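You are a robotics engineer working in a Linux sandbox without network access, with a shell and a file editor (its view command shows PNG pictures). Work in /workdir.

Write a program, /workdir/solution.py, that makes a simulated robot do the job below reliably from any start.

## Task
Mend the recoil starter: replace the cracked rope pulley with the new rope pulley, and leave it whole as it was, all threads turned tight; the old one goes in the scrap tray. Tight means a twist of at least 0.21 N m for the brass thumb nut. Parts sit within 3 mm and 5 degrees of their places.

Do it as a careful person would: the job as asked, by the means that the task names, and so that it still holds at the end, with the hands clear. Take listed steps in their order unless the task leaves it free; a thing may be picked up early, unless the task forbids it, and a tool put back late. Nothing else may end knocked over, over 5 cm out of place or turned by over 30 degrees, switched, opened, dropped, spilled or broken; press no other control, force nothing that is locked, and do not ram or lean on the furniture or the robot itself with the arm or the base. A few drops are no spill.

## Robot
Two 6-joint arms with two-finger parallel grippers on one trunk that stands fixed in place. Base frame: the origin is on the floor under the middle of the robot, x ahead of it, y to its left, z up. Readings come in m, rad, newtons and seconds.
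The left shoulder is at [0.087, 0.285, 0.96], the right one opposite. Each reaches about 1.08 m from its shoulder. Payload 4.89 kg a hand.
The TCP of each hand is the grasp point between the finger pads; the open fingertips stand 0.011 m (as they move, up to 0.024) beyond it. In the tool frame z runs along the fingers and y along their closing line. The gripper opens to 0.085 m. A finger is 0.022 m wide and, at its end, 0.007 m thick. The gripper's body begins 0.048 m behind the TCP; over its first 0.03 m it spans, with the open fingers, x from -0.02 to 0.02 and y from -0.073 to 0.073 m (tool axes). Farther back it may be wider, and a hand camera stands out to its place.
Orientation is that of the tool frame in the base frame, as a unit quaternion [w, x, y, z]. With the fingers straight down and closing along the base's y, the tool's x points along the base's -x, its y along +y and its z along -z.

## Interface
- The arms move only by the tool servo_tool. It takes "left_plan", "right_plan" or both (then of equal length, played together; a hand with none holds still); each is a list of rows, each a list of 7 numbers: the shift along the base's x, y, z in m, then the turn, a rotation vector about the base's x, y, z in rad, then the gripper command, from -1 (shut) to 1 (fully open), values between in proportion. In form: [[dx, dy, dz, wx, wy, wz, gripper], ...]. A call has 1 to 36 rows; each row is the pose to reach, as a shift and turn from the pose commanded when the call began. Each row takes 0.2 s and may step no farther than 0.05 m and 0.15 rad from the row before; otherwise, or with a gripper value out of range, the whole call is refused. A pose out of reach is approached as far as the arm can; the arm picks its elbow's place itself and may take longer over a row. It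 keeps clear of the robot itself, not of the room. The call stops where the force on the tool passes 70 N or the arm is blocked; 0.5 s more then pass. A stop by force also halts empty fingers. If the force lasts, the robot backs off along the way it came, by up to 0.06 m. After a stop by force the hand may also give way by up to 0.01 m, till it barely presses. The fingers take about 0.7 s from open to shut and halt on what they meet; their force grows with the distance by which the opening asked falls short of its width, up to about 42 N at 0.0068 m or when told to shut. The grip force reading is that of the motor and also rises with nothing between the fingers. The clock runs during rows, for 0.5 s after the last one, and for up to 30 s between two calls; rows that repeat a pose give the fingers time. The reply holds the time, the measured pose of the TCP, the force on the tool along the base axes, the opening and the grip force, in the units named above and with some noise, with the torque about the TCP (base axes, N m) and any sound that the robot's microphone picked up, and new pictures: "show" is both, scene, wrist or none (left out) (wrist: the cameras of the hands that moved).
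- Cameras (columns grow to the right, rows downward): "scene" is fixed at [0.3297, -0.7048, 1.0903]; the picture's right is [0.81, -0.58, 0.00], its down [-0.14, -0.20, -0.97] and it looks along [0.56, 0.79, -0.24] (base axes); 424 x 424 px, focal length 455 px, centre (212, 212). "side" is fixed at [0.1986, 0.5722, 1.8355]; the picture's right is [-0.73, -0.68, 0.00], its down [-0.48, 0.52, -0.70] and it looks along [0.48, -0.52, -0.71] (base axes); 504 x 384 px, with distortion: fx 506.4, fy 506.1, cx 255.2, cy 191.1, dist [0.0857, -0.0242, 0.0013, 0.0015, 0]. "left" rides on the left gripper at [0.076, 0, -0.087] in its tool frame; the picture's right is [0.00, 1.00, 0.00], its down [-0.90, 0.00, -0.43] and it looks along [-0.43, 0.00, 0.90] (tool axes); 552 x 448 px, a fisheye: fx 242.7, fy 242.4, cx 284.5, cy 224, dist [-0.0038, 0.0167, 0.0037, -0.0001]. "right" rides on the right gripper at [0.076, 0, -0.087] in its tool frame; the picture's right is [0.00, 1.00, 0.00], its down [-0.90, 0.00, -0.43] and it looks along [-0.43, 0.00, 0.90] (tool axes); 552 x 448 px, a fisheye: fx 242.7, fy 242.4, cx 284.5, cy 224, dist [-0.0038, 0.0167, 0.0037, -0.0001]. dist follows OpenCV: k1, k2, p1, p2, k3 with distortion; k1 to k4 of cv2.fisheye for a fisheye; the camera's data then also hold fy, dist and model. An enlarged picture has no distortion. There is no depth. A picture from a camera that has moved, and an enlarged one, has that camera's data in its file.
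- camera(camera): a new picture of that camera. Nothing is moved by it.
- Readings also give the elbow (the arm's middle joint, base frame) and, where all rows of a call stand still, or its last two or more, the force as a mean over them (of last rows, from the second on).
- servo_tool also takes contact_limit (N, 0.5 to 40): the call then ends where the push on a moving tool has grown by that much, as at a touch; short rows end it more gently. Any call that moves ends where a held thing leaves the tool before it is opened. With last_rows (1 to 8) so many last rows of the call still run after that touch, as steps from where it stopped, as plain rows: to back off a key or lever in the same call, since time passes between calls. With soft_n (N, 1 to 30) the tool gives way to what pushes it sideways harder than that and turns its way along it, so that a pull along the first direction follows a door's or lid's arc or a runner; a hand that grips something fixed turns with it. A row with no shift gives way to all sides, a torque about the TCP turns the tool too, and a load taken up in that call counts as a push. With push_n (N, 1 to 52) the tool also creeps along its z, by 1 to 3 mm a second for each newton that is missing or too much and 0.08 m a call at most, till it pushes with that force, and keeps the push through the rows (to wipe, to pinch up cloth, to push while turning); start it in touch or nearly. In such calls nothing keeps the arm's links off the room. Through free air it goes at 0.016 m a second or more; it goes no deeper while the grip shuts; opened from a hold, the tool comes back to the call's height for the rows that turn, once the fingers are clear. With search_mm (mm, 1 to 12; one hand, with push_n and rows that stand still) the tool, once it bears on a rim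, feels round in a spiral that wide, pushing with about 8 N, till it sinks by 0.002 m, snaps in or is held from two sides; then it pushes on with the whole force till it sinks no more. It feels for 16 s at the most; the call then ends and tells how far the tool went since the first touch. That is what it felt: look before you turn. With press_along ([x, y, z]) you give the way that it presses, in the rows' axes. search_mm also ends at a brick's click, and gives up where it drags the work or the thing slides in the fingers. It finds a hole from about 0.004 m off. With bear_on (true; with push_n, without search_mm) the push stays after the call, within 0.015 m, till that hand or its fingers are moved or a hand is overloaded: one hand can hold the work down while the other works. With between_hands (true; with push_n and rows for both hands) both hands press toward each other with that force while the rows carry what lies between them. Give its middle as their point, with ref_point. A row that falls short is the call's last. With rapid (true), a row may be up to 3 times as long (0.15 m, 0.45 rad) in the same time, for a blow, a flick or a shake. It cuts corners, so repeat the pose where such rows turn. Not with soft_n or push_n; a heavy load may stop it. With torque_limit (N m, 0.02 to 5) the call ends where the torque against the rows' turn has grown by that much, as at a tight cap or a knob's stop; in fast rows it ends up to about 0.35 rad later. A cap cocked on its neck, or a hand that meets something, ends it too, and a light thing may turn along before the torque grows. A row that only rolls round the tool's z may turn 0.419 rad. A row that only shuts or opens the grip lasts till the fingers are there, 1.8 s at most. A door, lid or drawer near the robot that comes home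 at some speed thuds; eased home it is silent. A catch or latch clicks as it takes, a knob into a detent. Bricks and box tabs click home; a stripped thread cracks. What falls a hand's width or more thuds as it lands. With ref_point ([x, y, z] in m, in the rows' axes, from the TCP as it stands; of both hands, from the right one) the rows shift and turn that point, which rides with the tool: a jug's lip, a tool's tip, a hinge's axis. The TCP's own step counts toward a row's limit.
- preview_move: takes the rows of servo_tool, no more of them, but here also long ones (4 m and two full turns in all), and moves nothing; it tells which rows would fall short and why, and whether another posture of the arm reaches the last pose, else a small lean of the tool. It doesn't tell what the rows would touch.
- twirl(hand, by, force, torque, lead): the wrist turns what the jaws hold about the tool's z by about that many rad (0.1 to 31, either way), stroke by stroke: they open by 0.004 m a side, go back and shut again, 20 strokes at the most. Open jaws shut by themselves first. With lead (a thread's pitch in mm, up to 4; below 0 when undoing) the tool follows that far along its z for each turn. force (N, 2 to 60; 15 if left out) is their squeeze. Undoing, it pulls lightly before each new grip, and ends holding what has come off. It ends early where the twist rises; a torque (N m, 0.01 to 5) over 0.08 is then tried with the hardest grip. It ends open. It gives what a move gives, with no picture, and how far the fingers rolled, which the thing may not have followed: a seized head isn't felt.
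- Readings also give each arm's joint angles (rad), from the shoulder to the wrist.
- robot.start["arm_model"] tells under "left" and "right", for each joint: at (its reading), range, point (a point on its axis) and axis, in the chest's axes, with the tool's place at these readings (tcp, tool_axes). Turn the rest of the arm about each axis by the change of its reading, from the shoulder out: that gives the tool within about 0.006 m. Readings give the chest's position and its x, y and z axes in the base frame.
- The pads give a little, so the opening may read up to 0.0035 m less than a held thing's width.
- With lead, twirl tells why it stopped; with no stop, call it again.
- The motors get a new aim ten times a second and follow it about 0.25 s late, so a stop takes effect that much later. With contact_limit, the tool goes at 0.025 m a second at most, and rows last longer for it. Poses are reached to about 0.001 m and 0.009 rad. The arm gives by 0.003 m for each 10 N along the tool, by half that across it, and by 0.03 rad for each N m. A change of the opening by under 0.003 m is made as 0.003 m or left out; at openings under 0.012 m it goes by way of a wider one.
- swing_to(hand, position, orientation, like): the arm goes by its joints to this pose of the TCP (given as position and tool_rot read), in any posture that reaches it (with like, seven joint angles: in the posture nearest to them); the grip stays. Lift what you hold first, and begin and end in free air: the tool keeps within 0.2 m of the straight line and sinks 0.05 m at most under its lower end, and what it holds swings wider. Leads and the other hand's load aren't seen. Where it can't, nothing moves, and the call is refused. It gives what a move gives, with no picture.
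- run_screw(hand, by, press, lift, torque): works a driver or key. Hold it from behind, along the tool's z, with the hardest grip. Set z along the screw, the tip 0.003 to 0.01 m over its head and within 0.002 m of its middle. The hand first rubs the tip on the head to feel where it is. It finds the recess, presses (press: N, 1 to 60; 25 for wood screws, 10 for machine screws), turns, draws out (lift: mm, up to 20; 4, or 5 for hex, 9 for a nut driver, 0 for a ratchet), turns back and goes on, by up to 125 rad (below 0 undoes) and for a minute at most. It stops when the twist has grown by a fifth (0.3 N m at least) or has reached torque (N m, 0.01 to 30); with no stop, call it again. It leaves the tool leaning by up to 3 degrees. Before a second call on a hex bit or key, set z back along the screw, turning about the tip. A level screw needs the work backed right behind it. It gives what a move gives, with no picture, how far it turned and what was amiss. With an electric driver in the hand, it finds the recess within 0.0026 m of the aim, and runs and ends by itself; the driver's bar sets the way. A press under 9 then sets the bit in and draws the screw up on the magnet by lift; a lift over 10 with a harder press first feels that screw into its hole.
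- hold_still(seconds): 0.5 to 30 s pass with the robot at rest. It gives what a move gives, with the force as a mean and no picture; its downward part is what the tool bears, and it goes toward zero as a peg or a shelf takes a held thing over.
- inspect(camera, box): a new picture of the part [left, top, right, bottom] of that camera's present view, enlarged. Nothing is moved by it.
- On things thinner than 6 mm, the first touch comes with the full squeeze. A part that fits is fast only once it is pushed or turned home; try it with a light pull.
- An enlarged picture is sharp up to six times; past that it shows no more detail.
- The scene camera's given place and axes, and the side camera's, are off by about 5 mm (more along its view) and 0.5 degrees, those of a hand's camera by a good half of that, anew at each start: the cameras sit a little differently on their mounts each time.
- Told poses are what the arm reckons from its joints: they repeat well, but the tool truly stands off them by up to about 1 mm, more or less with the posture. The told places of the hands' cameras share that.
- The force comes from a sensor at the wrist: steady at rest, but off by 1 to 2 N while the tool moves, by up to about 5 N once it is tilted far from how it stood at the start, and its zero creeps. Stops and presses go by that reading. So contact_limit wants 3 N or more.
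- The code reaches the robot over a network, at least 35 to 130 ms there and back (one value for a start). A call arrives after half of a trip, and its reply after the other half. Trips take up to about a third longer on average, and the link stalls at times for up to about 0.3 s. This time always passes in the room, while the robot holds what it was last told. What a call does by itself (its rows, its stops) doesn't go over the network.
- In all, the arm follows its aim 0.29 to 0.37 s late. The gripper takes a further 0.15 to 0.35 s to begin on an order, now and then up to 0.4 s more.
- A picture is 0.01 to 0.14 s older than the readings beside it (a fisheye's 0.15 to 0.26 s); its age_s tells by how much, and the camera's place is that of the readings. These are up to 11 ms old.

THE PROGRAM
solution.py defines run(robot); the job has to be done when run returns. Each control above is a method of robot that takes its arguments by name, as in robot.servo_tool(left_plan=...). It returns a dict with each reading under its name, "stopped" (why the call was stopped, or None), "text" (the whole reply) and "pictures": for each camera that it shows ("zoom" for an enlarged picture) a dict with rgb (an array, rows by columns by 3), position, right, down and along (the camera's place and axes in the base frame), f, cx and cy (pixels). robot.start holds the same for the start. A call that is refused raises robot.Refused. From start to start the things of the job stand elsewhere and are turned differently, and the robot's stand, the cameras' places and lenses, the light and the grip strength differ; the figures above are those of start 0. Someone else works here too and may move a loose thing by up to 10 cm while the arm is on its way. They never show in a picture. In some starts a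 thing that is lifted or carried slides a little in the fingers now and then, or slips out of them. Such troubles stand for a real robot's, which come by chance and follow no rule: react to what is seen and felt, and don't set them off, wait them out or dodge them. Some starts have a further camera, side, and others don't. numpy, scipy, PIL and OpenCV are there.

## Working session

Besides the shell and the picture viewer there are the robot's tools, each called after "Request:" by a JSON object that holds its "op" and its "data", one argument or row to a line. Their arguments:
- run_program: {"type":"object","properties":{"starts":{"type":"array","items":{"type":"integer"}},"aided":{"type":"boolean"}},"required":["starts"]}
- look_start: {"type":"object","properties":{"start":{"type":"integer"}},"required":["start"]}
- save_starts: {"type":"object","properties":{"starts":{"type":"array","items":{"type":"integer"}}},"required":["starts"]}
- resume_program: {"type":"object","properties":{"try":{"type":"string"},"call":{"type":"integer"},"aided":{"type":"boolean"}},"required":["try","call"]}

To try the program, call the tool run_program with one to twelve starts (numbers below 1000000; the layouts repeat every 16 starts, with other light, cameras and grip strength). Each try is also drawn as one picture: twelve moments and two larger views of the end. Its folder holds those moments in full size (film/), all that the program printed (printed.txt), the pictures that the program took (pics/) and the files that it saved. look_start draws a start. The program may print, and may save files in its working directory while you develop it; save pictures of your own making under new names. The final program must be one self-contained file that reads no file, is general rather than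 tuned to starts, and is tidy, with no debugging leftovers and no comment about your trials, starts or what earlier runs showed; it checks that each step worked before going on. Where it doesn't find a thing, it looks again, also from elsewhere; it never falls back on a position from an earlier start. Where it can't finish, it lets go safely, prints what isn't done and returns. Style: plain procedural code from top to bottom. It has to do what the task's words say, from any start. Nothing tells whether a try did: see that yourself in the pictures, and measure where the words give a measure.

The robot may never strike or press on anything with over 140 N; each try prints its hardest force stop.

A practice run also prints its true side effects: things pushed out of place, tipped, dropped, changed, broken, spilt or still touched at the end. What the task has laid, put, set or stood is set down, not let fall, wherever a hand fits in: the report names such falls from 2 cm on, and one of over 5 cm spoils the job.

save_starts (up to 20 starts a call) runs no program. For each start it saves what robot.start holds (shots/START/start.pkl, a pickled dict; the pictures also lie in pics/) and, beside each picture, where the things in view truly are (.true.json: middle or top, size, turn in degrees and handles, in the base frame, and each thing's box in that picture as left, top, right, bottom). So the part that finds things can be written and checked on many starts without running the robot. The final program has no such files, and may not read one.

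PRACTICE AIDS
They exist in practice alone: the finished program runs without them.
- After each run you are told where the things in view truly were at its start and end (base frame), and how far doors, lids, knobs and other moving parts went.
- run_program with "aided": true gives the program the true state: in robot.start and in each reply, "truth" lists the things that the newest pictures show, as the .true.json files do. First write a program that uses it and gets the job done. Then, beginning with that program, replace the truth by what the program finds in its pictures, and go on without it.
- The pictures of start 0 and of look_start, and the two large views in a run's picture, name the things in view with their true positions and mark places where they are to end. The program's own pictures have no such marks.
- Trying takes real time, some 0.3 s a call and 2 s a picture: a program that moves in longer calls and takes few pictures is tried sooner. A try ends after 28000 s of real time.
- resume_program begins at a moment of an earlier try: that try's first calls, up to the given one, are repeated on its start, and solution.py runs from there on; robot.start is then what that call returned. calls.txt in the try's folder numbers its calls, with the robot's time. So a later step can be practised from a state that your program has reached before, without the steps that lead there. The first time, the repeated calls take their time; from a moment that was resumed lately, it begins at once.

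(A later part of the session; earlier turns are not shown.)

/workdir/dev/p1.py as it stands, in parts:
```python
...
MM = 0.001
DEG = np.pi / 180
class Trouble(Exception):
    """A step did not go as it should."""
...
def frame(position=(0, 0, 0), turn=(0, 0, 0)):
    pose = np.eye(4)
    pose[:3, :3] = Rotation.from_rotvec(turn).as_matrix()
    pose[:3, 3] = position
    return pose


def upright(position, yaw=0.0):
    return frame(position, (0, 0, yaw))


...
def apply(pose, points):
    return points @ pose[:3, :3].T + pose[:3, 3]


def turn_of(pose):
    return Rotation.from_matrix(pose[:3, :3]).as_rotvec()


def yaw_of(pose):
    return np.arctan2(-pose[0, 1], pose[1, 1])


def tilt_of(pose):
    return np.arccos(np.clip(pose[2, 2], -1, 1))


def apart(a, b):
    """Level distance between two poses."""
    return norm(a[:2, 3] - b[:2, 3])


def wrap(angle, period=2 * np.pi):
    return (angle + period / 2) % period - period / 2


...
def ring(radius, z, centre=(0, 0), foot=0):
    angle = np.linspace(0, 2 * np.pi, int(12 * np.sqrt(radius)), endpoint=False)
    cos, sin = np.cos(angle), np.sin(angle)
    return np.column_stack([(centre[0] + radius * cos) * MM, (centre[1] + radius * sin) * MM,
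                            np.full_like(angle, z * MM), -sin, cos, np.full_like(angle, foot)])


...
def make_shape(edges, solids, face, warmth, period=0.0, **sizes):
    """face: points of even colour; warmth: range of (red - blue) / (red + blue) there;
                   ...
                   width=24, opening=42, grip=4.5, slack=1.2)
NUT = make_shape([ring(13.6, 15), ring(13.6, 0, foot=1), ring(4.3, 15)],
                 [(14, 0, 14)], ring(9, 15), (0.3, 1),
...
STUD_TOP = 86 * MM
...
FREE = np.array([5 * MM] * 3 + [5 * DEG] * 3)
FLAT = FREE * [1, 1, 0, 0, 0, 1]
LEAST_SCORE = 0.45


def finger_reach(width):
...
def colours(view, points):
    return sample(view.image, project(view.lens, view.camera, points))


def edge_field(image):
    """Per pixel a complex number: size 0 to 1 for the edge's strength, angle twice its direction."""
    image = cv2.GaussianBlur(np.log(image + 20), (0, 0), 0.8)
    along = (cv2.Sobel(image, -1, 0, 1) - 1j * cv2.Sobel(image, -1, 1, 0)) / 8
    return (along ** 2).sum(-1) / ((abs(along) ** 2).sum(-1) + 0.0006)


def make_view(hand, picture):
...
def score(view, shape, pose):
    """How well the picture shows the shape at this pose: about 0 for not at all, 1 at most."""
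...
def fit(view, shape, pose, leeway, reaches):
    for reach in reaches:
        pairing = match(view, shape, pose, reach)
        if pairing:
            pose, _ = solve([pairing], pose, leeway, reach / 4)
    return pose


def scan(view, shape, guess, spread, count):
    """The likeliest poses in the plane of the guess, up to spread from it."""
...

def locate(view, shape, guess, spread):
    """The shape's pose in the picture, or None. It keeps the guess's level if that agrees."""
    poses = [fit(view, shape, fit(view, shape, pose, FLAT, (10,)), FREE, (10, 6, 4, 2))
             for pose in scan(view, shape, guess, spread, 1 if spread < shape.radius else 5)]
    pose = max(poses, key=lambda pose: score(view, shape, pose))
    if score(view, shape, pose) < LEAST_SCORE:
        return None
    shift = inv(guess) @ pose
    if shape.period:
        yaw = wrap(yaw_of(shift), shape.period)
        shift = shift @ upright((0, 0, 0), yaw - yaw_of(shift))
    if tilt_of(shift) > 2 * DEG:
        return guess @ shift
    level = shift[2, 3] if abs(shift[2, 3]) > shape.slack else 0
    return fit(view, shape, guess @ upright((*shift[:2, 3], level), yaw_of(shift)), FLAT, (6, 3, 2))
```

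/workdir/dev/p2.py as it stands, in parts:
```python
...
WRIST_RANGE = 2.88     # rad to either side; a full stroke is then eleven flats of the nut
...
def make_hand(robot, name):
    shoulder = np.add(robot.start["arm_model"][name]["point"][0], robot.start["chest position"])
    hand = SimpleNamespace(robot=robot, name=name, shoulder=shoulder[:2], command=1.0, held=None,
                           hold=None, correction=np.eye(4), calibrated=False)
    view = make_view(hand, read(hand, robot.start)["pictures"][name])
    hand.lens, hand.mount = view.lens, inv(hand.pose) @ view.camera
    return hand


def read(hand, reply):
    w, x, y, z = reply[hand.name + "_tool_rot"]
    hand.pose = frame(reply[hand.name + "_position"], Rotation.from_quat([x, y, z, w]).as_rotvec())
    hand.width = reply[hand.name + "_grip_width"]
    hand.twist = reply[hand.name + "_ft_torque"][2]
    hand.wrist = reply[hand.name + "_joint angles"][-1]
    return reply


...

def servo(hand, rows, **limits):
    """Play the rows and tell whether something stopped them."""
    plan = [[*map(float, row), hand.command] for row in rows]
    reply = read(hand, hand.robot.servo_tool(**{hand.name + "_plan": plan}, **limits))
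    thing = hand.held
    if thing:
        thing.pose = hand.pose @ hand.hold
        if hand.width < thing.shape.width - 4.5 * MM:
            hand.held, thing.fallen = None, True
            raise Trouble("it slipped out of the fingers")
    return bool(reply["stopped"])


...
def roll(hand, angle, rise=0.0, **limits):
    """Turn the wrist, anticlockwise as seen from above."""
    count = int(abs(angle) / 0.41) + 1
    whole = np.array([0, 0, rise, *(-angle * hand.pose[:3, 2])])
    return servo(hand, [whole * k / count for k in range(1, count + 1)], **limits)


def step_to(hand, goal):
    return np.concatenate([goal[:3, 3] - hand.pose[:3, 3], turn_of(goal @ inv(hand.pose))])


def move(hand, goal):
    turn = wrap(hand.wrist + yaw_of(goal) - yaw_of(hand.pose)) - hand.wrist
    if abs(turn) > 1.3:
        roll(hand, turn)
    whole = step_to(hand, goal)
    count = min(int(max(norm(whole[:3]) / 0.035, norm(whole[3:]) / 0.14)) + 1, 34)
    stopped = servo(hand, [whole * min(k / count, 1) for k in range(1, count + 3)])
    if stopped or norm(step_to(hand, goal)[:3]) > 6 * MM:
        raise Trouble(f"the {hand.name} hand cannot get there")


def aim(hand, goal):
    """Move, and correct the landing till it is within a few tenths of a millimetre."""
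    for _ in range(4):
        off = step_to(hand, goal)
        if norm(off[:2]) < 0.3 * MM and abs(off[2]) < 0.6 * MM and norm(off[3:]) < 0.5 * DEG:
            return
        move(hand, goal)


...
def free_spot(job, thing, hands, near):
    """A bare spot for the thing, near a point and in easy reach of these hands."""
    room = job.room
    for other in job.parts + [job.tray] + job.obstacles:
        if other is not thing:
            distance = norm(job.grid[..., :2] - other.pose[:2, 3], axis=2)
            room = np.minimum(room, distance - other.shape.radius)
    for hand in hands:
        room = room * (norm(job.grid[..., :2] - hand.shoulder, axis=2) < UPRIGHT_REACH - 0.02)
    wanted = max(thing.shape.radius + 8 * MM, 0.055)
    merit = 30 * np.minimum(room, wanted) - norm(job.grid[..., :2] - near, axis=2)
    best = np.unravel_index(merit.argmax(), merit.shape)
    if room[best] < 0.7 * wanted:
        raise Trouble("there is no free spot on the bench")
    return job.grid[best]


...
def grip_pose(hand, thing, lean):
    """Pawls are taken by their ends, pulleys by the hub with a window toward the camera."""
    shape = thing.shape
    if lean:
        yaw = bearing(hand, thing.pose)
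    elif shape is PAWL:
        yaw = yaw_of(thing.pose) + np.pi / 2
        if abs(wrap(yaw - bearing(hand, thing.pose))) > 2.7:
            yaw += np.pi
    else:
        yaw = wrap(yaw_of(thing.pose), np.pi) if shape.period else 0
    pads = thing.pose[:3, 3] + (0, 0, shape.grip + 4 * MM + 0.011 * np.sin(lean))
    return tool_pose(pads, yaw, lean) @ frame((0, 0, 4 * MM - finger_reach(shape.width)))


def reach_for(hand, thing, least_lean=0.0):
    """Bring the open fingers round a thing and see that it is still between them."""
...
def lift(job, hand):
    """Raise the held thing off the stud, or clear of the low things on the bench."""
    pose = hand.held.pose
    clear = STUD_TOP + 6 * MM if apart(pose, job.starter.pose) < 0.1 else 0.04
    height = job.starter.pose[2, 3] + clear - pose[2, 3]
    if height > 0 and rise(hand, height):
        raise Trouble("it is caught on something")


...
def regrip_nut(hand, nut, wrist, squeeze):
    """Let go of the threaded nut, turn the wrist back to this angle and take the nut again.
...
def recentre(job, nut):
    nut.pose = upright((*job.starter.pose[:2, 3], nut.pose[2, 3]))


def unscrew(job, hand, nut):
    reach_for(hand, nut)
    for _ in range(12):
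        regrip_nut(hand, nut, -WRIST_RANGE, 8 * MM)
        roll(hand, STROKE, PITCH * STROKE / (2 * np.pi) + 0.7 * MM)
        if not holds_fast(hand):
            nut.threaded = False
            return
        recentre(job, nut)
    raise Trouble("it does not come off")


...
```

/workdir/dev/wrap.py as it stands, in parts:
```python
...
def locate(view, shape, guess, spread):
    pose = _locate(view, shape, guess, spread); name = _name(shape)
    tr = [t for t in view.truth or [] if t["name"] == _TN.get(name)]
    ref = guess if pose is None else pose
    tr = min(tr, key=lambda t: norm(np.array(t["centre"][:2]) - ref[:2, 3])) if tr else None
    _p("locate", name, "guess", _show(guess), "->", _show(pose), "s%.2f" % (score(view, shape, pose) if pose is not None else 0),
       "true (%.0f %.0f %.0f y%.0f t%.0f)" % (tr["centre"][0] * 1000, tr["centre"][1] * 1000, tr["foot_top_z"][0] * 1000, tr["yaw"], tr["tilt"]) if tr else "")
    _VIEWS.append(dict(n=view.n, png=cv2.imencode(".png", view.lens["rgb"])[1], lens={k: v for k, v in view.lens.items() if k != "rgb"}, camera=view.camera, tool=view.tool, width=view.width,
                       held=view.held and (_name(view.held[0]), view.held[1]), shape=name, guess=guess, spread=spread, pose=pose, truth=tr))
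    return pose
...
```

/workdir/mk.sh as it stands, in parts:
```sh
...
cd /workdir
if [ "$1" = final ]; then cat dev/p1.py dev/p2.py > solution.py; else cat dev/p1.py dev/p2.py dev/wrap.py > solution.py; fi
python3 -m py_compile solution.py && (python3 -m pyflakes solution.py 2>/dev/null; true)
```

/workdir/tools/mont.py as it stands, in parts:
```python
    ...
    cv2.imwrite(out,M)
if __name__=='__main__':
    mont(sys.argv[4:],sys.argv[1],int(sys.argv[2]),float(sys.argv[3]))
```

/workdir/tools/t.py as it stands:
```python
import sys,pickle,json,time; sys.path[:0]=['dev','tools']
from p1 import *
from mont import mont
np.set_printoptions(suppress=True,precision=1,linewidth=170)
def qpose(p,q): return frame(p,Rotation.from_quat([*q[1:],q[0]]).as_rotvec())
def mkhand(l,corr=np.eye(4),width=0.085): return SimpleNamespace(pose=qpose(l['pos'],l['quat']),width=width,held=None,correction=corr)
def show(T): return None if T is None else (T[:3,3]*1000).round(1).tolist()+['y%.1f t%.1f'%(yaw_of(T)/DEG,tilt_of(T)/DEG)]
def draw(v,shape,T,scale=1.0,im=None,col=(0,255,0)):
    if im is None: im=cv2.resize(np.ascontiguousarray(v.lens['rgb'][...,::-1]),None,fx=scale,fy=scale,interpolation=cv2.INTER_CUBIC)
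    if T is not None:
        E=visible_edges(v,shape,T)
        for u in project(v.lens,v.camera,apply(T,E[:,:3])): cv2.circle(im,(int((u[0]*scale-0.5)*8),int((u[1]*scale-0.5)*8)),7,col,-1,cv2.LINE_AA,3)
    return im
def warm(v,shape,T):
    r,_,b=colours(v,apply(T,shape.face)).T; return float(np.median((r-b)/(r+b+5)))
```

```bash
cd /workdir && cat tools/mont.py && cat > tools/v.py <<'EOF'
import sys; sys.path[:0]=['dev','tools']
from t import *
import p1
def load(path):
    out=[]
    for d in pickle.load(open(path+'/views.pkl','rb')):
        d=SimpleNamespace(**d); out.append(d)
    return out
def mkview(d):
    rgb=cv2.imdecode(d.png,1); lens=dict(d.lens,rgb=rgb)
    image=cv2.GaussianBlur(np.ascontiguousarray(rgb,np.float32),(0,0),0.9)
    return SimpleNamespace(lens=lens,camera=d.camera,image=image,field=edge_field(image),tool=d.tool,width=d.width,held=d.held and (getattr(p1,d.held[0]),d.held[1]))
def sheet(ims,cols,size,path):
    ims=[cv2.resize(i,(size,int(size*i.shape[0]/i.shape[1])),interpolation=cv2.INTER_AREA) for i in ims]
    ims=[np.pad(i,((0,max(size-i.shape[0],0)),(0,0),(0,0)))[:size] for i in ims]
    while len(ims)%cols: ims.append(np.zeros_like(ims[0]))
    cv2.imwrite(path,np.vstack([np.hstack(ims[i:i+cols]) for i in range(0,len(ims),cols)]))
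def tp(t): return None if not t else '(%.0f %.0f %.0f y%.0f t%.0f)'%(t['centre'][0]*1000,t['centre'][1]*1000,t['foot_top_z'][0]*1000,t['yaw'],t['tilt'])
if __name__=='__main__':
    D=load(sys.argv[1]); ns=set(map(int,sys.argv[2].split(','))); ims=[]
    for d in D:
        if d.n in ns:
            v=mkview(d); sh=getattr(p1,d.shape); s=500/v.image.shape[1]
            im=draw(v,sh,d.pose if d.pose is not None else d.guess,s,col=(0,255,0) if d.pose is not None else (0,0,255))
            cv2.putText(im,'%d %s'%(d.n,d.shape),(5,18),0,0.55,(255,255,0),1); ims.append(im)
            print(d.n,d.shape,v.image.shape,show(d.pose),tp(d.truth))
    sheet(ims,min(len(ims),3),500,'/tmp/v.png')
EOF
export OMP_NUM_THREADS=1; python3 tools/v.py runs/015_start0 31,34,92,98,123,129,176,181,182
```

```text
import sys, cv2, numpy as np
def mont(files, out, cols=3, scale=1.0, label=True):
    ims=[cv2.imread(f) if isinstance(f,str) else f for f in files]
    ims=[cv2.resize(i,None,fx=scale,fy=scale,interpolation=cv2.INTER_CUBIC if scale>1 else cv2.INTER_AREA) for i in ims]
    h=max(i.shape[0] for i in ims); w=max(i.shape[1] for i in ims)
    rows=(len(ims)+cols-1)//cols
    M=np.zeros((rows*h,cols*w,3),np.uint8)
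    for k,i in enumerate(ims):
        i=i.copy()
        if label and isinstance(files[k],str):
            p=files[k].split('/')
            cv2.putText(i,(p[1][-12:]+' ' if len(p)>2 else '')+p[-1][:-4],(3,14),0,0.45,(0,255,255),1)
        M[k//cols*h:k//cols*h+i.shape[0],k%cols*w:k%cols*w+i.shape[1]]=i
    cv2.imwrite(out,M)
if __name__=='__main__':
    mont(sys.argv[4:],sys.argv[1],int(sys.argv[2]),float(sys.argv[3]))
31 NUT (552, 552, 3) [855.1, 139.5, 821.3, 'y3.4 t0.0'] (855 140 823 y-90 t0)
34 NUT (552, 552, 3) [853.1, 139.3, 824.8, 'y2.3 t0.0'] (855 140 823 y-90 t0)
92 NUT (552, 552, 3) [852.2, 298.4, 838.5, 'y175.0 t0.3'] (854 299 837 y-104 t0)
98 NUT (552, 552, 3) [855.6, 297.7, 739.4, 'y165.9 t0.0'] (856 298 740 y-104 t0)
123 PAWL (552, 552, 3) [845.7, 153.1, 794.7, 'y-152.5 t2.1'] (845 154 797 y-152 t0)
129 PAWL (552, 552, 3) [845.5, 153.6, 796.3, 'y-152.0 t2.1'] (845 154 797 y-152 t0)
176 OLD_PULLEY (552, 552, 3) [854.7, 139.9, 766.0, 'y-50.4 t0.0'] (855 140 766 y-90 t0)
181 TRAY (552, 552, 3) [807.1, -77.9, 745.0, 'y-30.1 t5.4'] (806 -70 746 y59 t0)
182 OLD_PULLEY (552, 552, 3) [803.6, -70.6, 837.3, 'y49.9 t0.5'] (804 -70 837 y-40 t0)
```

View /tmp/v.png

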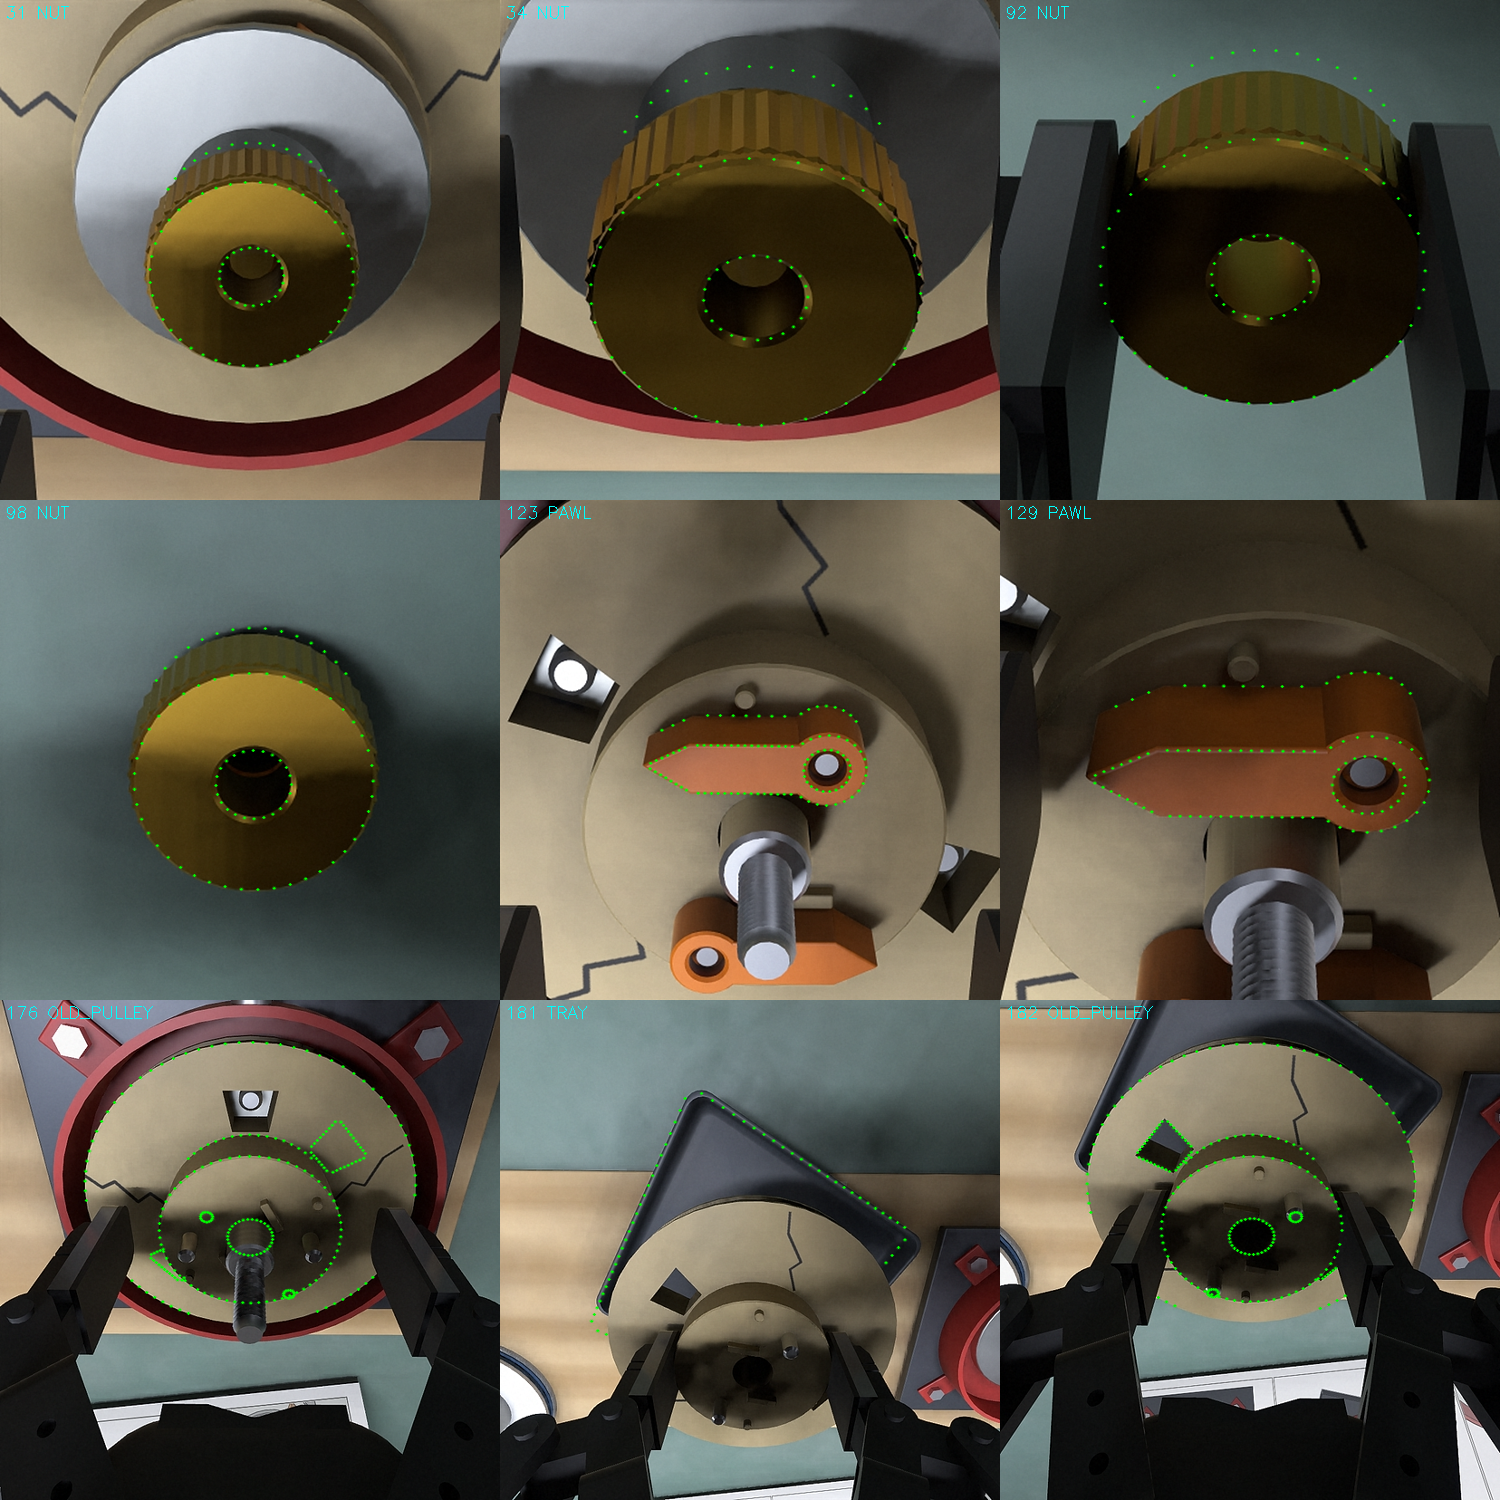

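```bash
cd /workdir && export OMP_NUM_THREADS=1 && cat > /tmp/prof.py <<'EOF'
import sys; sys.path[:0]=['dev','tools']
from v import *
D={d.n:d for d in load('runs/015_start0')}
P={31:(854.7,139.7,823),34:(854.7,139.7,823),98:(855.6,297.7,740),92:(854.1,298.4,837)}
rows=[]
for n,p in P.items():
    v=mkview(D[n]); T=frame(np.array(p)*MM)
    # unwrap top plane in polar coords, and the wall r=14 in (angle,z)
    a=np.linspace(0,2*np.pi,720); r=np.arange(0,18,0.1)
    A,R=np.meshgrid(a,r); pts=np.dstack([R*np.cos(A),R*np.sin(A),np.full_like(A,15)])*MM
    top=colours(v,apply(T,pts))
    z=np.arange(17,-1,-0.1); A,Z=np.meshgrid(np.linspace(np.pi/2,1.5*np.pi,720),z)
    wall=colours(v,apply(T,np.dstack([14*np.cos(A),14*np.sin(A),Z])*MM))
    im=np.hstack([top,wall])[...,::-1]; im=(255*(im/255)**0.6).astype(np.uint8).copy()
    for k in range(0,180,10): im[k,::40]=(0,255,0); im[k,1::40]=(0,255,0)
    for k in range(0,180,50): im[k,::8]=(0,255,0)
    rows.append(cv2.resize(im,None,fx=1,fy=1.5))
cv2.imwrite('/tmp/v.png',np.vstack(rows))
EOF
python3 /tmp/prof.py
```

```text
(no output)
```

View /tmp/v.png

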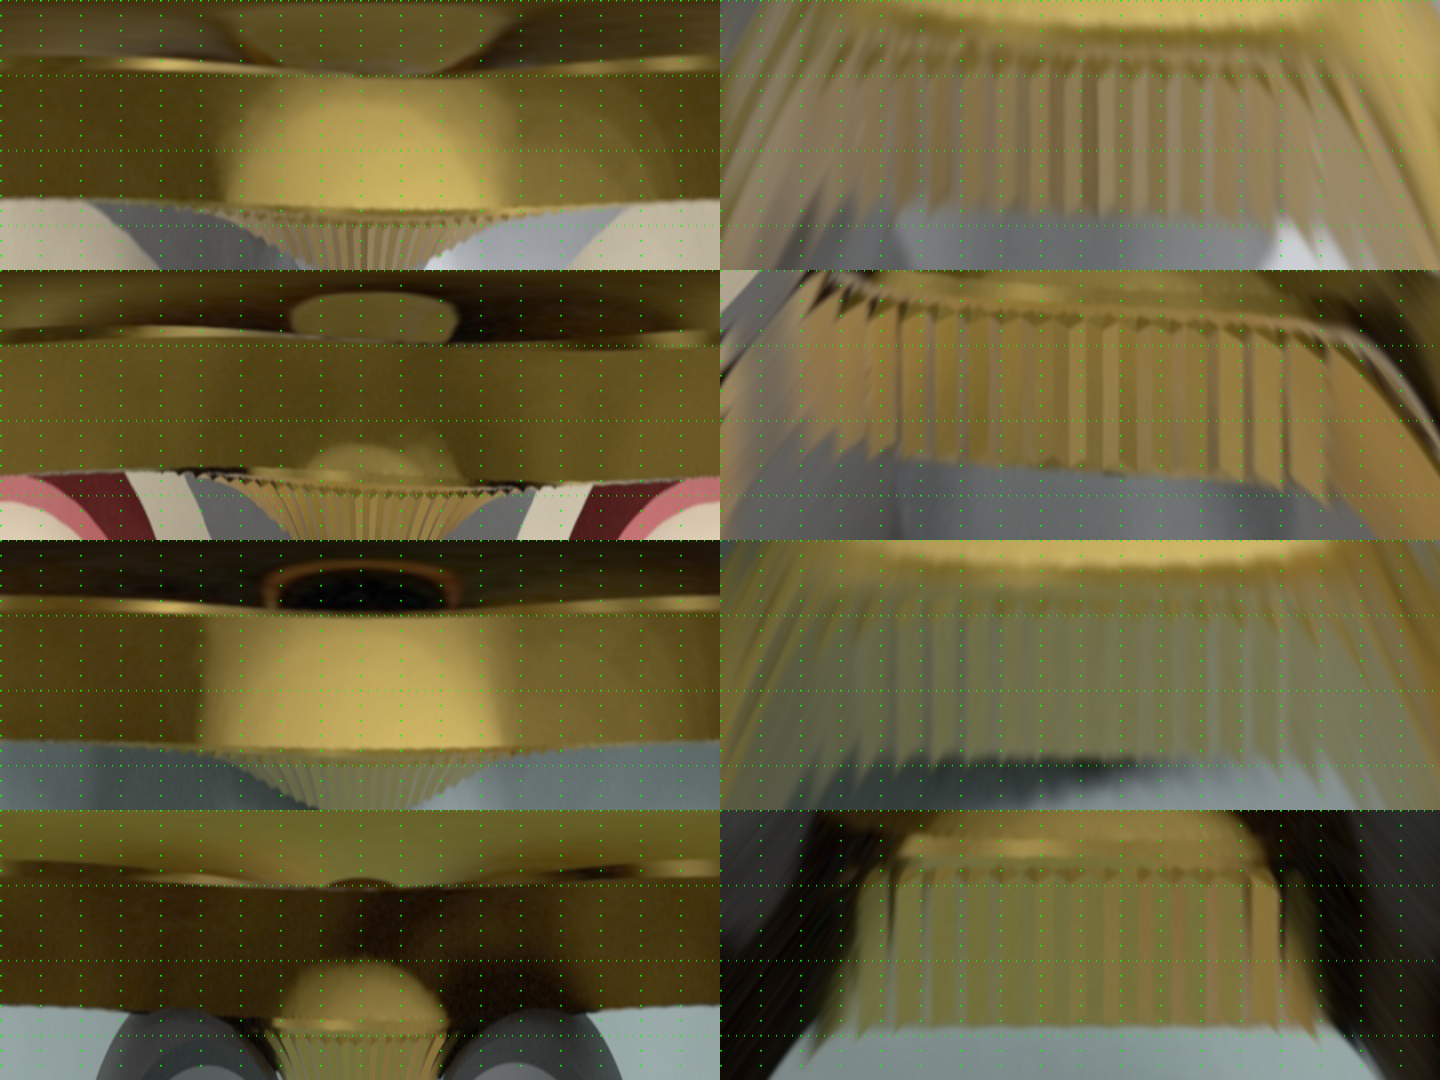

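```bash
cd /workdir && python3 - <<'EOF'
import re
p=open('dev/p1.py').read()
p=p.replace("NUT = make_shape([ring(13.6, 15), ring(13.6, 0, foot=1), ring(4.3, 15)],","NUT = make_shape([ring(13.5, 15), ring(13.9, 3, foot=1), ring(4.7, 15)],")
i=p.index("def locate(")
p=p[:i]+'''def locate(view, shape, guess, spread):
    """The shape's pose in the picture, or None.

    It keeps the guess's level and tilt unless the picture speaks clearly against them."""
    def rate(pose):
        return score(view, shape, pose)

    def level_fit(pose, level):
        shift = inv(guess) @ pose
        return fit(view, shape, guess @ upright((*shift[:2, 3], level), yaw_of(shift)), FLAT, (6, 3, 2))

    starts = [guess] + scan(view, shape, guess, spread, 1 if spread < shape.radius else 5)
    starts = [fit(view, shape, pose, FLAT, (10,)) for pose in starts]
    free = max((fit(view, shape, pose, FREE, (10, 6, 4, 2)) for pose in starts), key=rate)
    pose = max((level_fit(pose, 0) for pose in starts + [free]), key=rate)
    shift = inv(guess) @ free
    if rate(free) > rate(pose) + CLEARLY:
        if tilt_of(shift) > 2 * DEG:
            pose = free
        elif abs(shift[2, 3]) > shape.slack:
            pose = level_fit(free, shift[2, 3])
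    if rate(pose) < LEAST_SCORE:
        return None
    turn = yaw_of(inv(guess) @ pose)
    return pose @ upright((0, 0, 0), (wrap(turn, shape.period) if shape.period else 0) - turn)
'''
p=p.replace("LEAST_SCORE = 0.45\n","LEAST_SCORE = 0.45\nCLEARLY = 0.08         # a lead in score that tells two poses apart\n")
open('dev/p1.py','w').write(p)

q=open('dev/p2.py').read()
def rep(a,b,n=1):
    global q
    assert q.count(a)>=1,(a,q.count(a))
    q=q.replace(a,b)
rep('''    shoulder = np.add(robot.start["arm_model"][name]["point"][0], robot.start["chest position"])
    hand = SimpleNamespace(robot=robot, name=name, shoulder=shoulder[:2], command=1.0, held=None,
                           hold=None, correction=np.eye(4), calibrated=False)
    view = make_view(hand, read(hand, robot.start)["pictures"][name])
    hand.lens, hand.mount = view.lens, inv(hand.pose) @ view.camera
''','''    arm = robot.start["arm_model"][name]
    hand = SimpleNamespace(robot=robot, name=name, command=1.0, held=None, hold=None,
                           shoulder=np.add(arm["point"][0], robot.start["chest position"])[:2],
                           wrist_sense=np.sign(arm["axis"][-1][2]),
                           correction=np.eye(4), calibrated=False)
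    view = make_view(hand, read(hand, robot.start)["pictures"][name])
    hand.lens, hand.mount, hand.aim = view.lens, inv(hand.pose) @ view.camera, hand.pose
''')
rep('hand.wrist = reply[hand.name + "_joint angles"][-1]','hand.wrist = reply[hand.name + "_joint angles"][-1] * hand.wrist_sense')
rep('''def servo(hand, rows, **limits):
    """Play the rows and tell whether something stopped them."""
    plan = [[*map(float, row), hand.command] for row in rows]
    reply = read(hand, hand.robot.servo_tool(**{hand.name + "_plan": plan}, **limits))
''','''def step_between(start, goal):
    return np.concatenate([goal[:3, 3] - start[:3, 3], turn_of(goal @ inv(start))])


def stepped(pose, step):
    return frame(pose[:3, 3] + step[:3], turn_of(frame(turn=step[3:]) @ pose))


def servo(hand, rows, **limits):
    """Play the rows and tell whether something stopped them.

    Rows count from the commanded pose, round which the arm lands with some scatter;
    hand.aim is a running estimate of that pose."""
    plan = [[*map(float, row), hand.command] for row in rows]
    reply = read(hand, hand.robot.servo_tool(**{hand.name + "_plan": plan}, **limits))
    if np.any(rows):
        hand.aim = stepped(hand.aim, rows[-1])
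        miss = step_between(hand.aim, hand.pose)
        lost = reply["stopped"] or norm(miss[:3]) > 3 * MM or norm(miss[3:]) > 2 * DEG
        hand.aim = hand.pose if lost else stepped(hand.aim, miss / 3)
''')
rep("*(-angle * hand.pose[:3, 2])","*(-angle * hand.aim[:3, 2])")
rep('''def step_to(hand, goal):
    return np.concatenate([goal[:3, 3] - hand.pose[:3, 3], turn_of(goal @ inv(hand.pose))])


''','')
rep('''    whole = step_to(hand, goal)
    count = min(int(max(norm(whole[:3]) / 0.035, norm(whole[3:]) / 0.14)) + 1, 34)
    stopped = servo(hand, [whole * min(k / count, 1) for k in range(1, count + 3)])
    if stopped or norm(step_to(hand, goal)[:3]) > 6 * MM:
        raise Trouble(f"the {hand.name} hand cannot get there")


def aim(hand, goal):
    """Move, and correct the landing till it is within a few tenths of a millimetre."""
    for _ in range(4):
        off = step_to(hand, goal)
        if norm(off[:2]) < 0.3 * MM and abs(off[2]) < 0.6 * MM and norm(off[3:]) < 0.5 * DEG:
            return
        move(hand, goal)
''','''    whole = step_between(hand.aim, goal)
    count = min(int(max(norm(whole[:3]) / 0.035, norm(whole[3:]) / 0.14)) + 1, 34)
    stopped = servo(hand, [whole * min(k / count, 1) for k in range(1, count + 3)])
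    miss = step_between(hand.pose, goal)
    if stopped or norm(miss[:3]) > 6 * MM or norm(miss[3:]) > 3 * DEG:
        raise Trouble(f"the {hand.name} hand cannot get there")
''')
rep("whole = step_to(hand, goal)\n    count = min(int(abs","whole = step_between(hand.aim, goal)\n    count = min(int(abs")
q=re.sub(r'\baim\(hand,','move(hand,',q)
rep("yaw = wrap(yaw_of(thing.pose), np.pi) if shape.period else 0","yaw = wrap(yaw_of(thing.pose), np.pi) if shape.period else 0")
rep("clear = STUD_TOP + 6 * MM if apart(pose, job.starter.pose) < 0.1 else 0.04","clear = STUD_TOP + 6 * MM if pose[2, 3] > job.starter.pose[2, 3] + 0.012 else 0.04")
rep('''    reach_for(hand, nut)
    for _ in range(12):
        regrip_nut(hand, nut, -WRIST_RANGE, 8 * MM)''','''    reach_for(hand, nut)
    for _ in range(12):
        recentre(job, nut)
        regrip_nut(hand, nut, -WRIST_RANGE, 8 * MM)''')
rep('''            nut.threaded = False
            return
        recentre(job, nut)
''','''            nut.threaded = False
            return
''')
rep("job.parts + [job.tray] + job.obstacles","job.parts + [job.tray, job.starter] + job.obstacles")
open('dev/p2.py','w').write(q)
EOF
export OMP_NUM_THREADS=1; cat > tools/re.py <<'EOF'
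EOF
rm tools/re.py; cat > tools/relo.py <<'EOF'
import sys; sys.path[:0]=['dev','tools']
from v import *
for d in load(sys.argv[1]):
    if len(sys.argv)>2 and d.shape not in sys.argv[2].split(','): continue
    v=mkview(d); sh=getattr(p1,d.shape); t=time.time(); P=locate(v,sh,d.guess,d.spread); t=time.time()-t
    F=fit(v,sh,P if P is not None else d.guess,FREE,(6,4,2))
    print(d.n,d.shape,'guess z %.1f'%(d.guess[2,3]*1000),show(P),'%.2f'%(score(v,sh,P) if P is not None else 0),'free',show(F),'%.2f'%score(v,sh,F),tp(d.truth),'%.1fs'%t)
EOF
python3 tools/relo.py runs/015_start0 | head -34
```

```text
2 STARTER guess z 750.0 [851.7, 140.5, 750.0, 'y-0.5 t0.0'] 0.83 free [854.0, 139.9, 746.3, 'y-0.2 t0.3'] 0.84 (855 140 746 y-90 t0) 2.2s
4 STARTER guess z 746.3 [854.0, 140.3, 746.3, 'y-0.3 t0.0'] 0.89 free [853.9, 140.3, 746.9, 'y-0.5 t0.2'] 0.89 (855 140 746 y-90 t0) 0.3s
7 STARTER guess z 746.3 [855.3, 140.4, 746.3, 'y-0.5 t0.0'] 0.89 free [855.4, 140.4, 746.8, 'y-0.5 t0.2'] 0.90 (855 140 746 y-90 t0) 0.4s
10 STARTER guess z 746.3 [853.8, 138.9, 746.3, 'y-0.5 t0.0'] 0.90 free [853.7, 138.8, 747.0, 'y-0.5 t0.1'] 0.90 (855 140 746 y-90 t0) 0.4s
13 STARTER guess z 746.3 [854.0, 140.2, 746.3, 'y-0.3 t0.0'] 0.90 free [853.9, 140.3, 747.2, 'y-0.5 t0.2'] 0.91 (855 140 746 y-90 t0) 0.4s
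24 TRAY guess z 746.0 [803.6, -70.6, 746.0, 'y59.3 t0.0'] 0.93 free [804.4, -70.3, 744.6, 'y59.1 t1.2'] 0.93 (806 -70 746 y59 t0) 0.6s
26 NEW_PULLEY guess z 746.0 [927.7, -296.6, 746.0, 'y22.8 t0.0'] 0.61 free [929.9, -298.0, 743.2, 'y22.6 t0.3'] 0.62 (928 -298 746 y-67 t0) 0.9s
31 NUT guess z 823.0 [854.4, 139.5, 823.0, 'y-0.4 t0.0'] 0.84 free [854.5, 139.5, 823.2, 'y-0.5 t0.6'] 0.86 (855 140 823 y-90 t0) 0.4s
34 NUT guess z 821.3 [854.5, 139.2, 823.6, 'y3.4 t0.0'] 0.78 free [854.7, 139.2, 823.6, 'y3.4 t0.9'] 0.79 (855 140 823 y-90 t0) 0.2s
92 NUT guess z 838.5 [852.5, 298.4, 838.5, 'y175.4 t0.3'] 0.52 free [853.8, 298.4, 836.9, 'y175.8 t0.2'] 0.65 (854 299 837 y-104 t0) 0.2s
98 NUT guess z 741.8 [854.5, 297.6, 741.8, 'y175.0 t0.0'] 0.85 free [855.1, 297.7, 740.7, 'y175.1 t0.5'] 0.84 (856 298 740 y-104 t0) 0.4s
102 PLATE guess z 809.0 [854.3, 139.9, 809.0, 'y-0.4 t0.0'] 0.84 free [854.4, 140.0, 808.9, 'y-0.4 t0.3'] 0.85 (855 140 809 y-90 t0) 0.1s
108 PLATE guess z 809.0 [854.4, 139.7, 809.0, 'y-0.5 t0.0'] 0.69 free [854.7, 139.7, 808.6, 'y-0.5 t0.1'] 0.71 (855 140 809 y-90 t0) 0.1s
113 PLATE guess z 838.1 [786.7, 298.1, 838.1, 'y0.1 t0.0'] 0.81 free [786.8, 298.1, 838.1, 'y0.1 t0.1'] 0.82 (787 298 838 y-90 t0) 0.1s
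119 PLATE guess z 739.9 [787.4, 297.1, 739.9, 'y0.0 t0.0'] 0.83 free [787.4, 297.1, 739.9, 'y-0.1 t0.0'] 0.82 (787 297 740 y-90 t0) 0.1s
123 PAWL guess z 797.0 [845.1, 153.7, 797.0, 'y-152.1 t0.0'] 0.95 free [845.2, 153.5, 796.3, 'y-152.4 t0.8'] 0.95 (845 154 797 y-152 t0) 0.5s
129 PAWL guess z 794.7 [846.1, 152.5, 794.7, 'y-152.2 t2.1'] 0.78 free [845.5, 153.5, 796.3, 'y-152.4 t1.9'] 0.81 (845 154 797 y-152 t0) 0.2s
137 PAWL guess z 838.1 [923.0, 314.2, 838.1, 'y-89.8 t0.2'] 0.76 free [923.4, 314.2, 837.4, 'y-90.2 t1.0'] 0.76 (923 314 838 y-90 t2) 0.2s
143 PAWL guess z 739.6 [921.8, 314.3, 739.6, 'y-90.6 t0.0'] 0.92 free [921.6, 314.2, 739.9, 'y-91.0 t0.8'] 0.93 (922 314 740 y-90 t0) 0.2s
148 PAWL guess z 797.0 [863.9, 126.2, 797.0, 'y27.6 t0.0'] 0.93 free [863.8, 126.4, 796.6, 'y27.5 t0.2'] 0.93 (864 126 797 y28 t0) 0.4s
152 PAWL guess z 797.0 [863.8, 125.6, 797.0, 'y27.3 t0.0'] 0.88 free [863.7, 125.9, 796.8, 'y27.5 t0.8'] 0.87 (864 126 797 y28 t0) 0.2s
161 PAWL guess z 838.2 [842.3, 366.0, 837.0, 'y-89.5 t3.1'] 0.83 free [842.3, 366.0, 837.0, 'y-89.5 t3.1'] 0.83 (842 366 838 y-89 t0) 0.2s
167 PAWL guess z 739.1 [842.0, 365.3, 739.1, 'y-89.7 t0.0'] 0.89 free [841.7, 365.2, 739.8, 'y-90.0 t0.5'] 0.89 (842 365 740 y-89 t0) 0.1s
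171 OLD_PULLEY guess z 766.0 [854.8, 140.2, 766.0, 'y-0.3 t0.0'] 0.81 free [854.9, 140.2, 765.9, 'y-0.3 t0.2'] 0.82 (855 140 766 y-90 t0) 0.1s
176 OLD_PULLEY guess z 766.0 [854.7, 139.9, 766.0, 'y-0.3 t0.0'] 0.72 free [854.7, 139.9, 766.2, 'y-0.3 t0.1'] 0.74 (855 140 766 y-90 t0) 0.2s
181 TRAY guess z 746.0 [805.5, -70.7, 746.0, 'y58.8 t0.0'] 0.92 free [805.5, -70.6, 745.7, 'y58.7 t0.8'] 0.91 (806 -70 746 y59 t0) 0.1s
182 OLD_PULLEY guess z 837.3 [803.6, -70.6, 837.3, 'y49.9 t0.5'] 0.81 free [803.7, -70.6, 837.4, 'y49.9 t0.2'] 0.80 (804 -70 837 y-40 t0) 0.1s
188 OLD_PULLEY guess z 750.2 [807.5, -78.1, 750.2, 'y49.8 t0.0'] 0.92 free [807.7, -78.1, 749.9, 'y49.9 t0.1'] 0.91 (808 -78 750 y-40 t0) 0.1s
189 TRAY guess z 745.0 [806.7, -70.3, 744.6, 'y58.5 t5.4'] 0.85 free [807.4, -70.2, 743.1, 'y58.8 t2.1'] 0.91 (806 -70 746 y59 t0) 0.2s
198 NEW_PULLEY guess z 743.3 [929.2, -297.1, 743.3, 'y22.7 t0.0'] 0.90 free [928.9, -297.3, 744.0, 'y22.7 t0.2'] 0.90 (928 -298 746 y-67 t0) 0.2s
201 NEW_PULLEY guess z 744.0 [929.6, -299.3, 744.0, 'y22.7 t0.0'] 0.85 free [929.6, -299.3, 743.8, 'y22.7 t0.2'] 0.85 (928 -298 746 y-67 t0) 0.1s
204 NEW_PULLEY guess z 744.0 [926.5, -299.7, 744.0, 'y22.7 t0.0'] 0.82 free [926.6, -299.7, 743.8, 'y22.7 t0.3'] 0.81 (928 -298 746 y-67 t0) 0.2s
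207 NEW_PULLEY guess z 744.0 [926.6, -299.6, 744.0, 'y22.7 t0.0'] 0.82 free [926.6, -299.6, 743.7, 'y22.7 t0.3'] 0.82 (928 -298 746 y-67 t0) 0.2s
222 NEW_PULLEY guess z 745.0 [928.7, -297.3, 745.0, 'y22.7 t0.0'] 0.88 free [928.9, -297.1, 743.9, 'y22.7 t0.3'] 0.88 (928 -298 746 y-67 t0) 0.2s
```

```bash
cd /workdir && export OMP_NUM_THREADS=1 && cat > /tmp/a.py <<'EOF'
import sys; sys.path[:0]=['dev','tools']
from v import *
D={d.n:d for d in load('runs/015_start0')}
ims=[]
for n in (137,161,152,129):
    d=D[n]; v=mkview(d); g=d.guess if n!=129 else upright((0.8455,0.1535,0.797),-152*DEG)
    P=fit(v,PAWL,g,FLAT,(10,6,3,2)); print(show(P),score(v,PAWL,P))
    v.lens['rgb']=(255*(v.lens['rgb']/255)**0.6).astype(np.uint8)
    im=draw(v,PAWL,P,1.8); ims.append(im[250:750,100:900])
cv2.imwrite('/tmp/v.png',np.vstack([np.hstack(ims[:2]),np.hstack(ims[2:])]))
EOF
python3 /tmp/a.py
```

```text
[922.9, 314.2, 838.1, 'y-89.8 t0.2'] 0.7625546446209361
[841.7, 365.9, 838.2, 'y-89.7 t0.2'] 0.7489476372017568
[863.8, 125.6, 797.0, 'y27.2 t0.0'] 0.8844159454759716
[845.2, 153.8, 797.0, 'y-152.4 t0.0'] 0.8284183941074017
```

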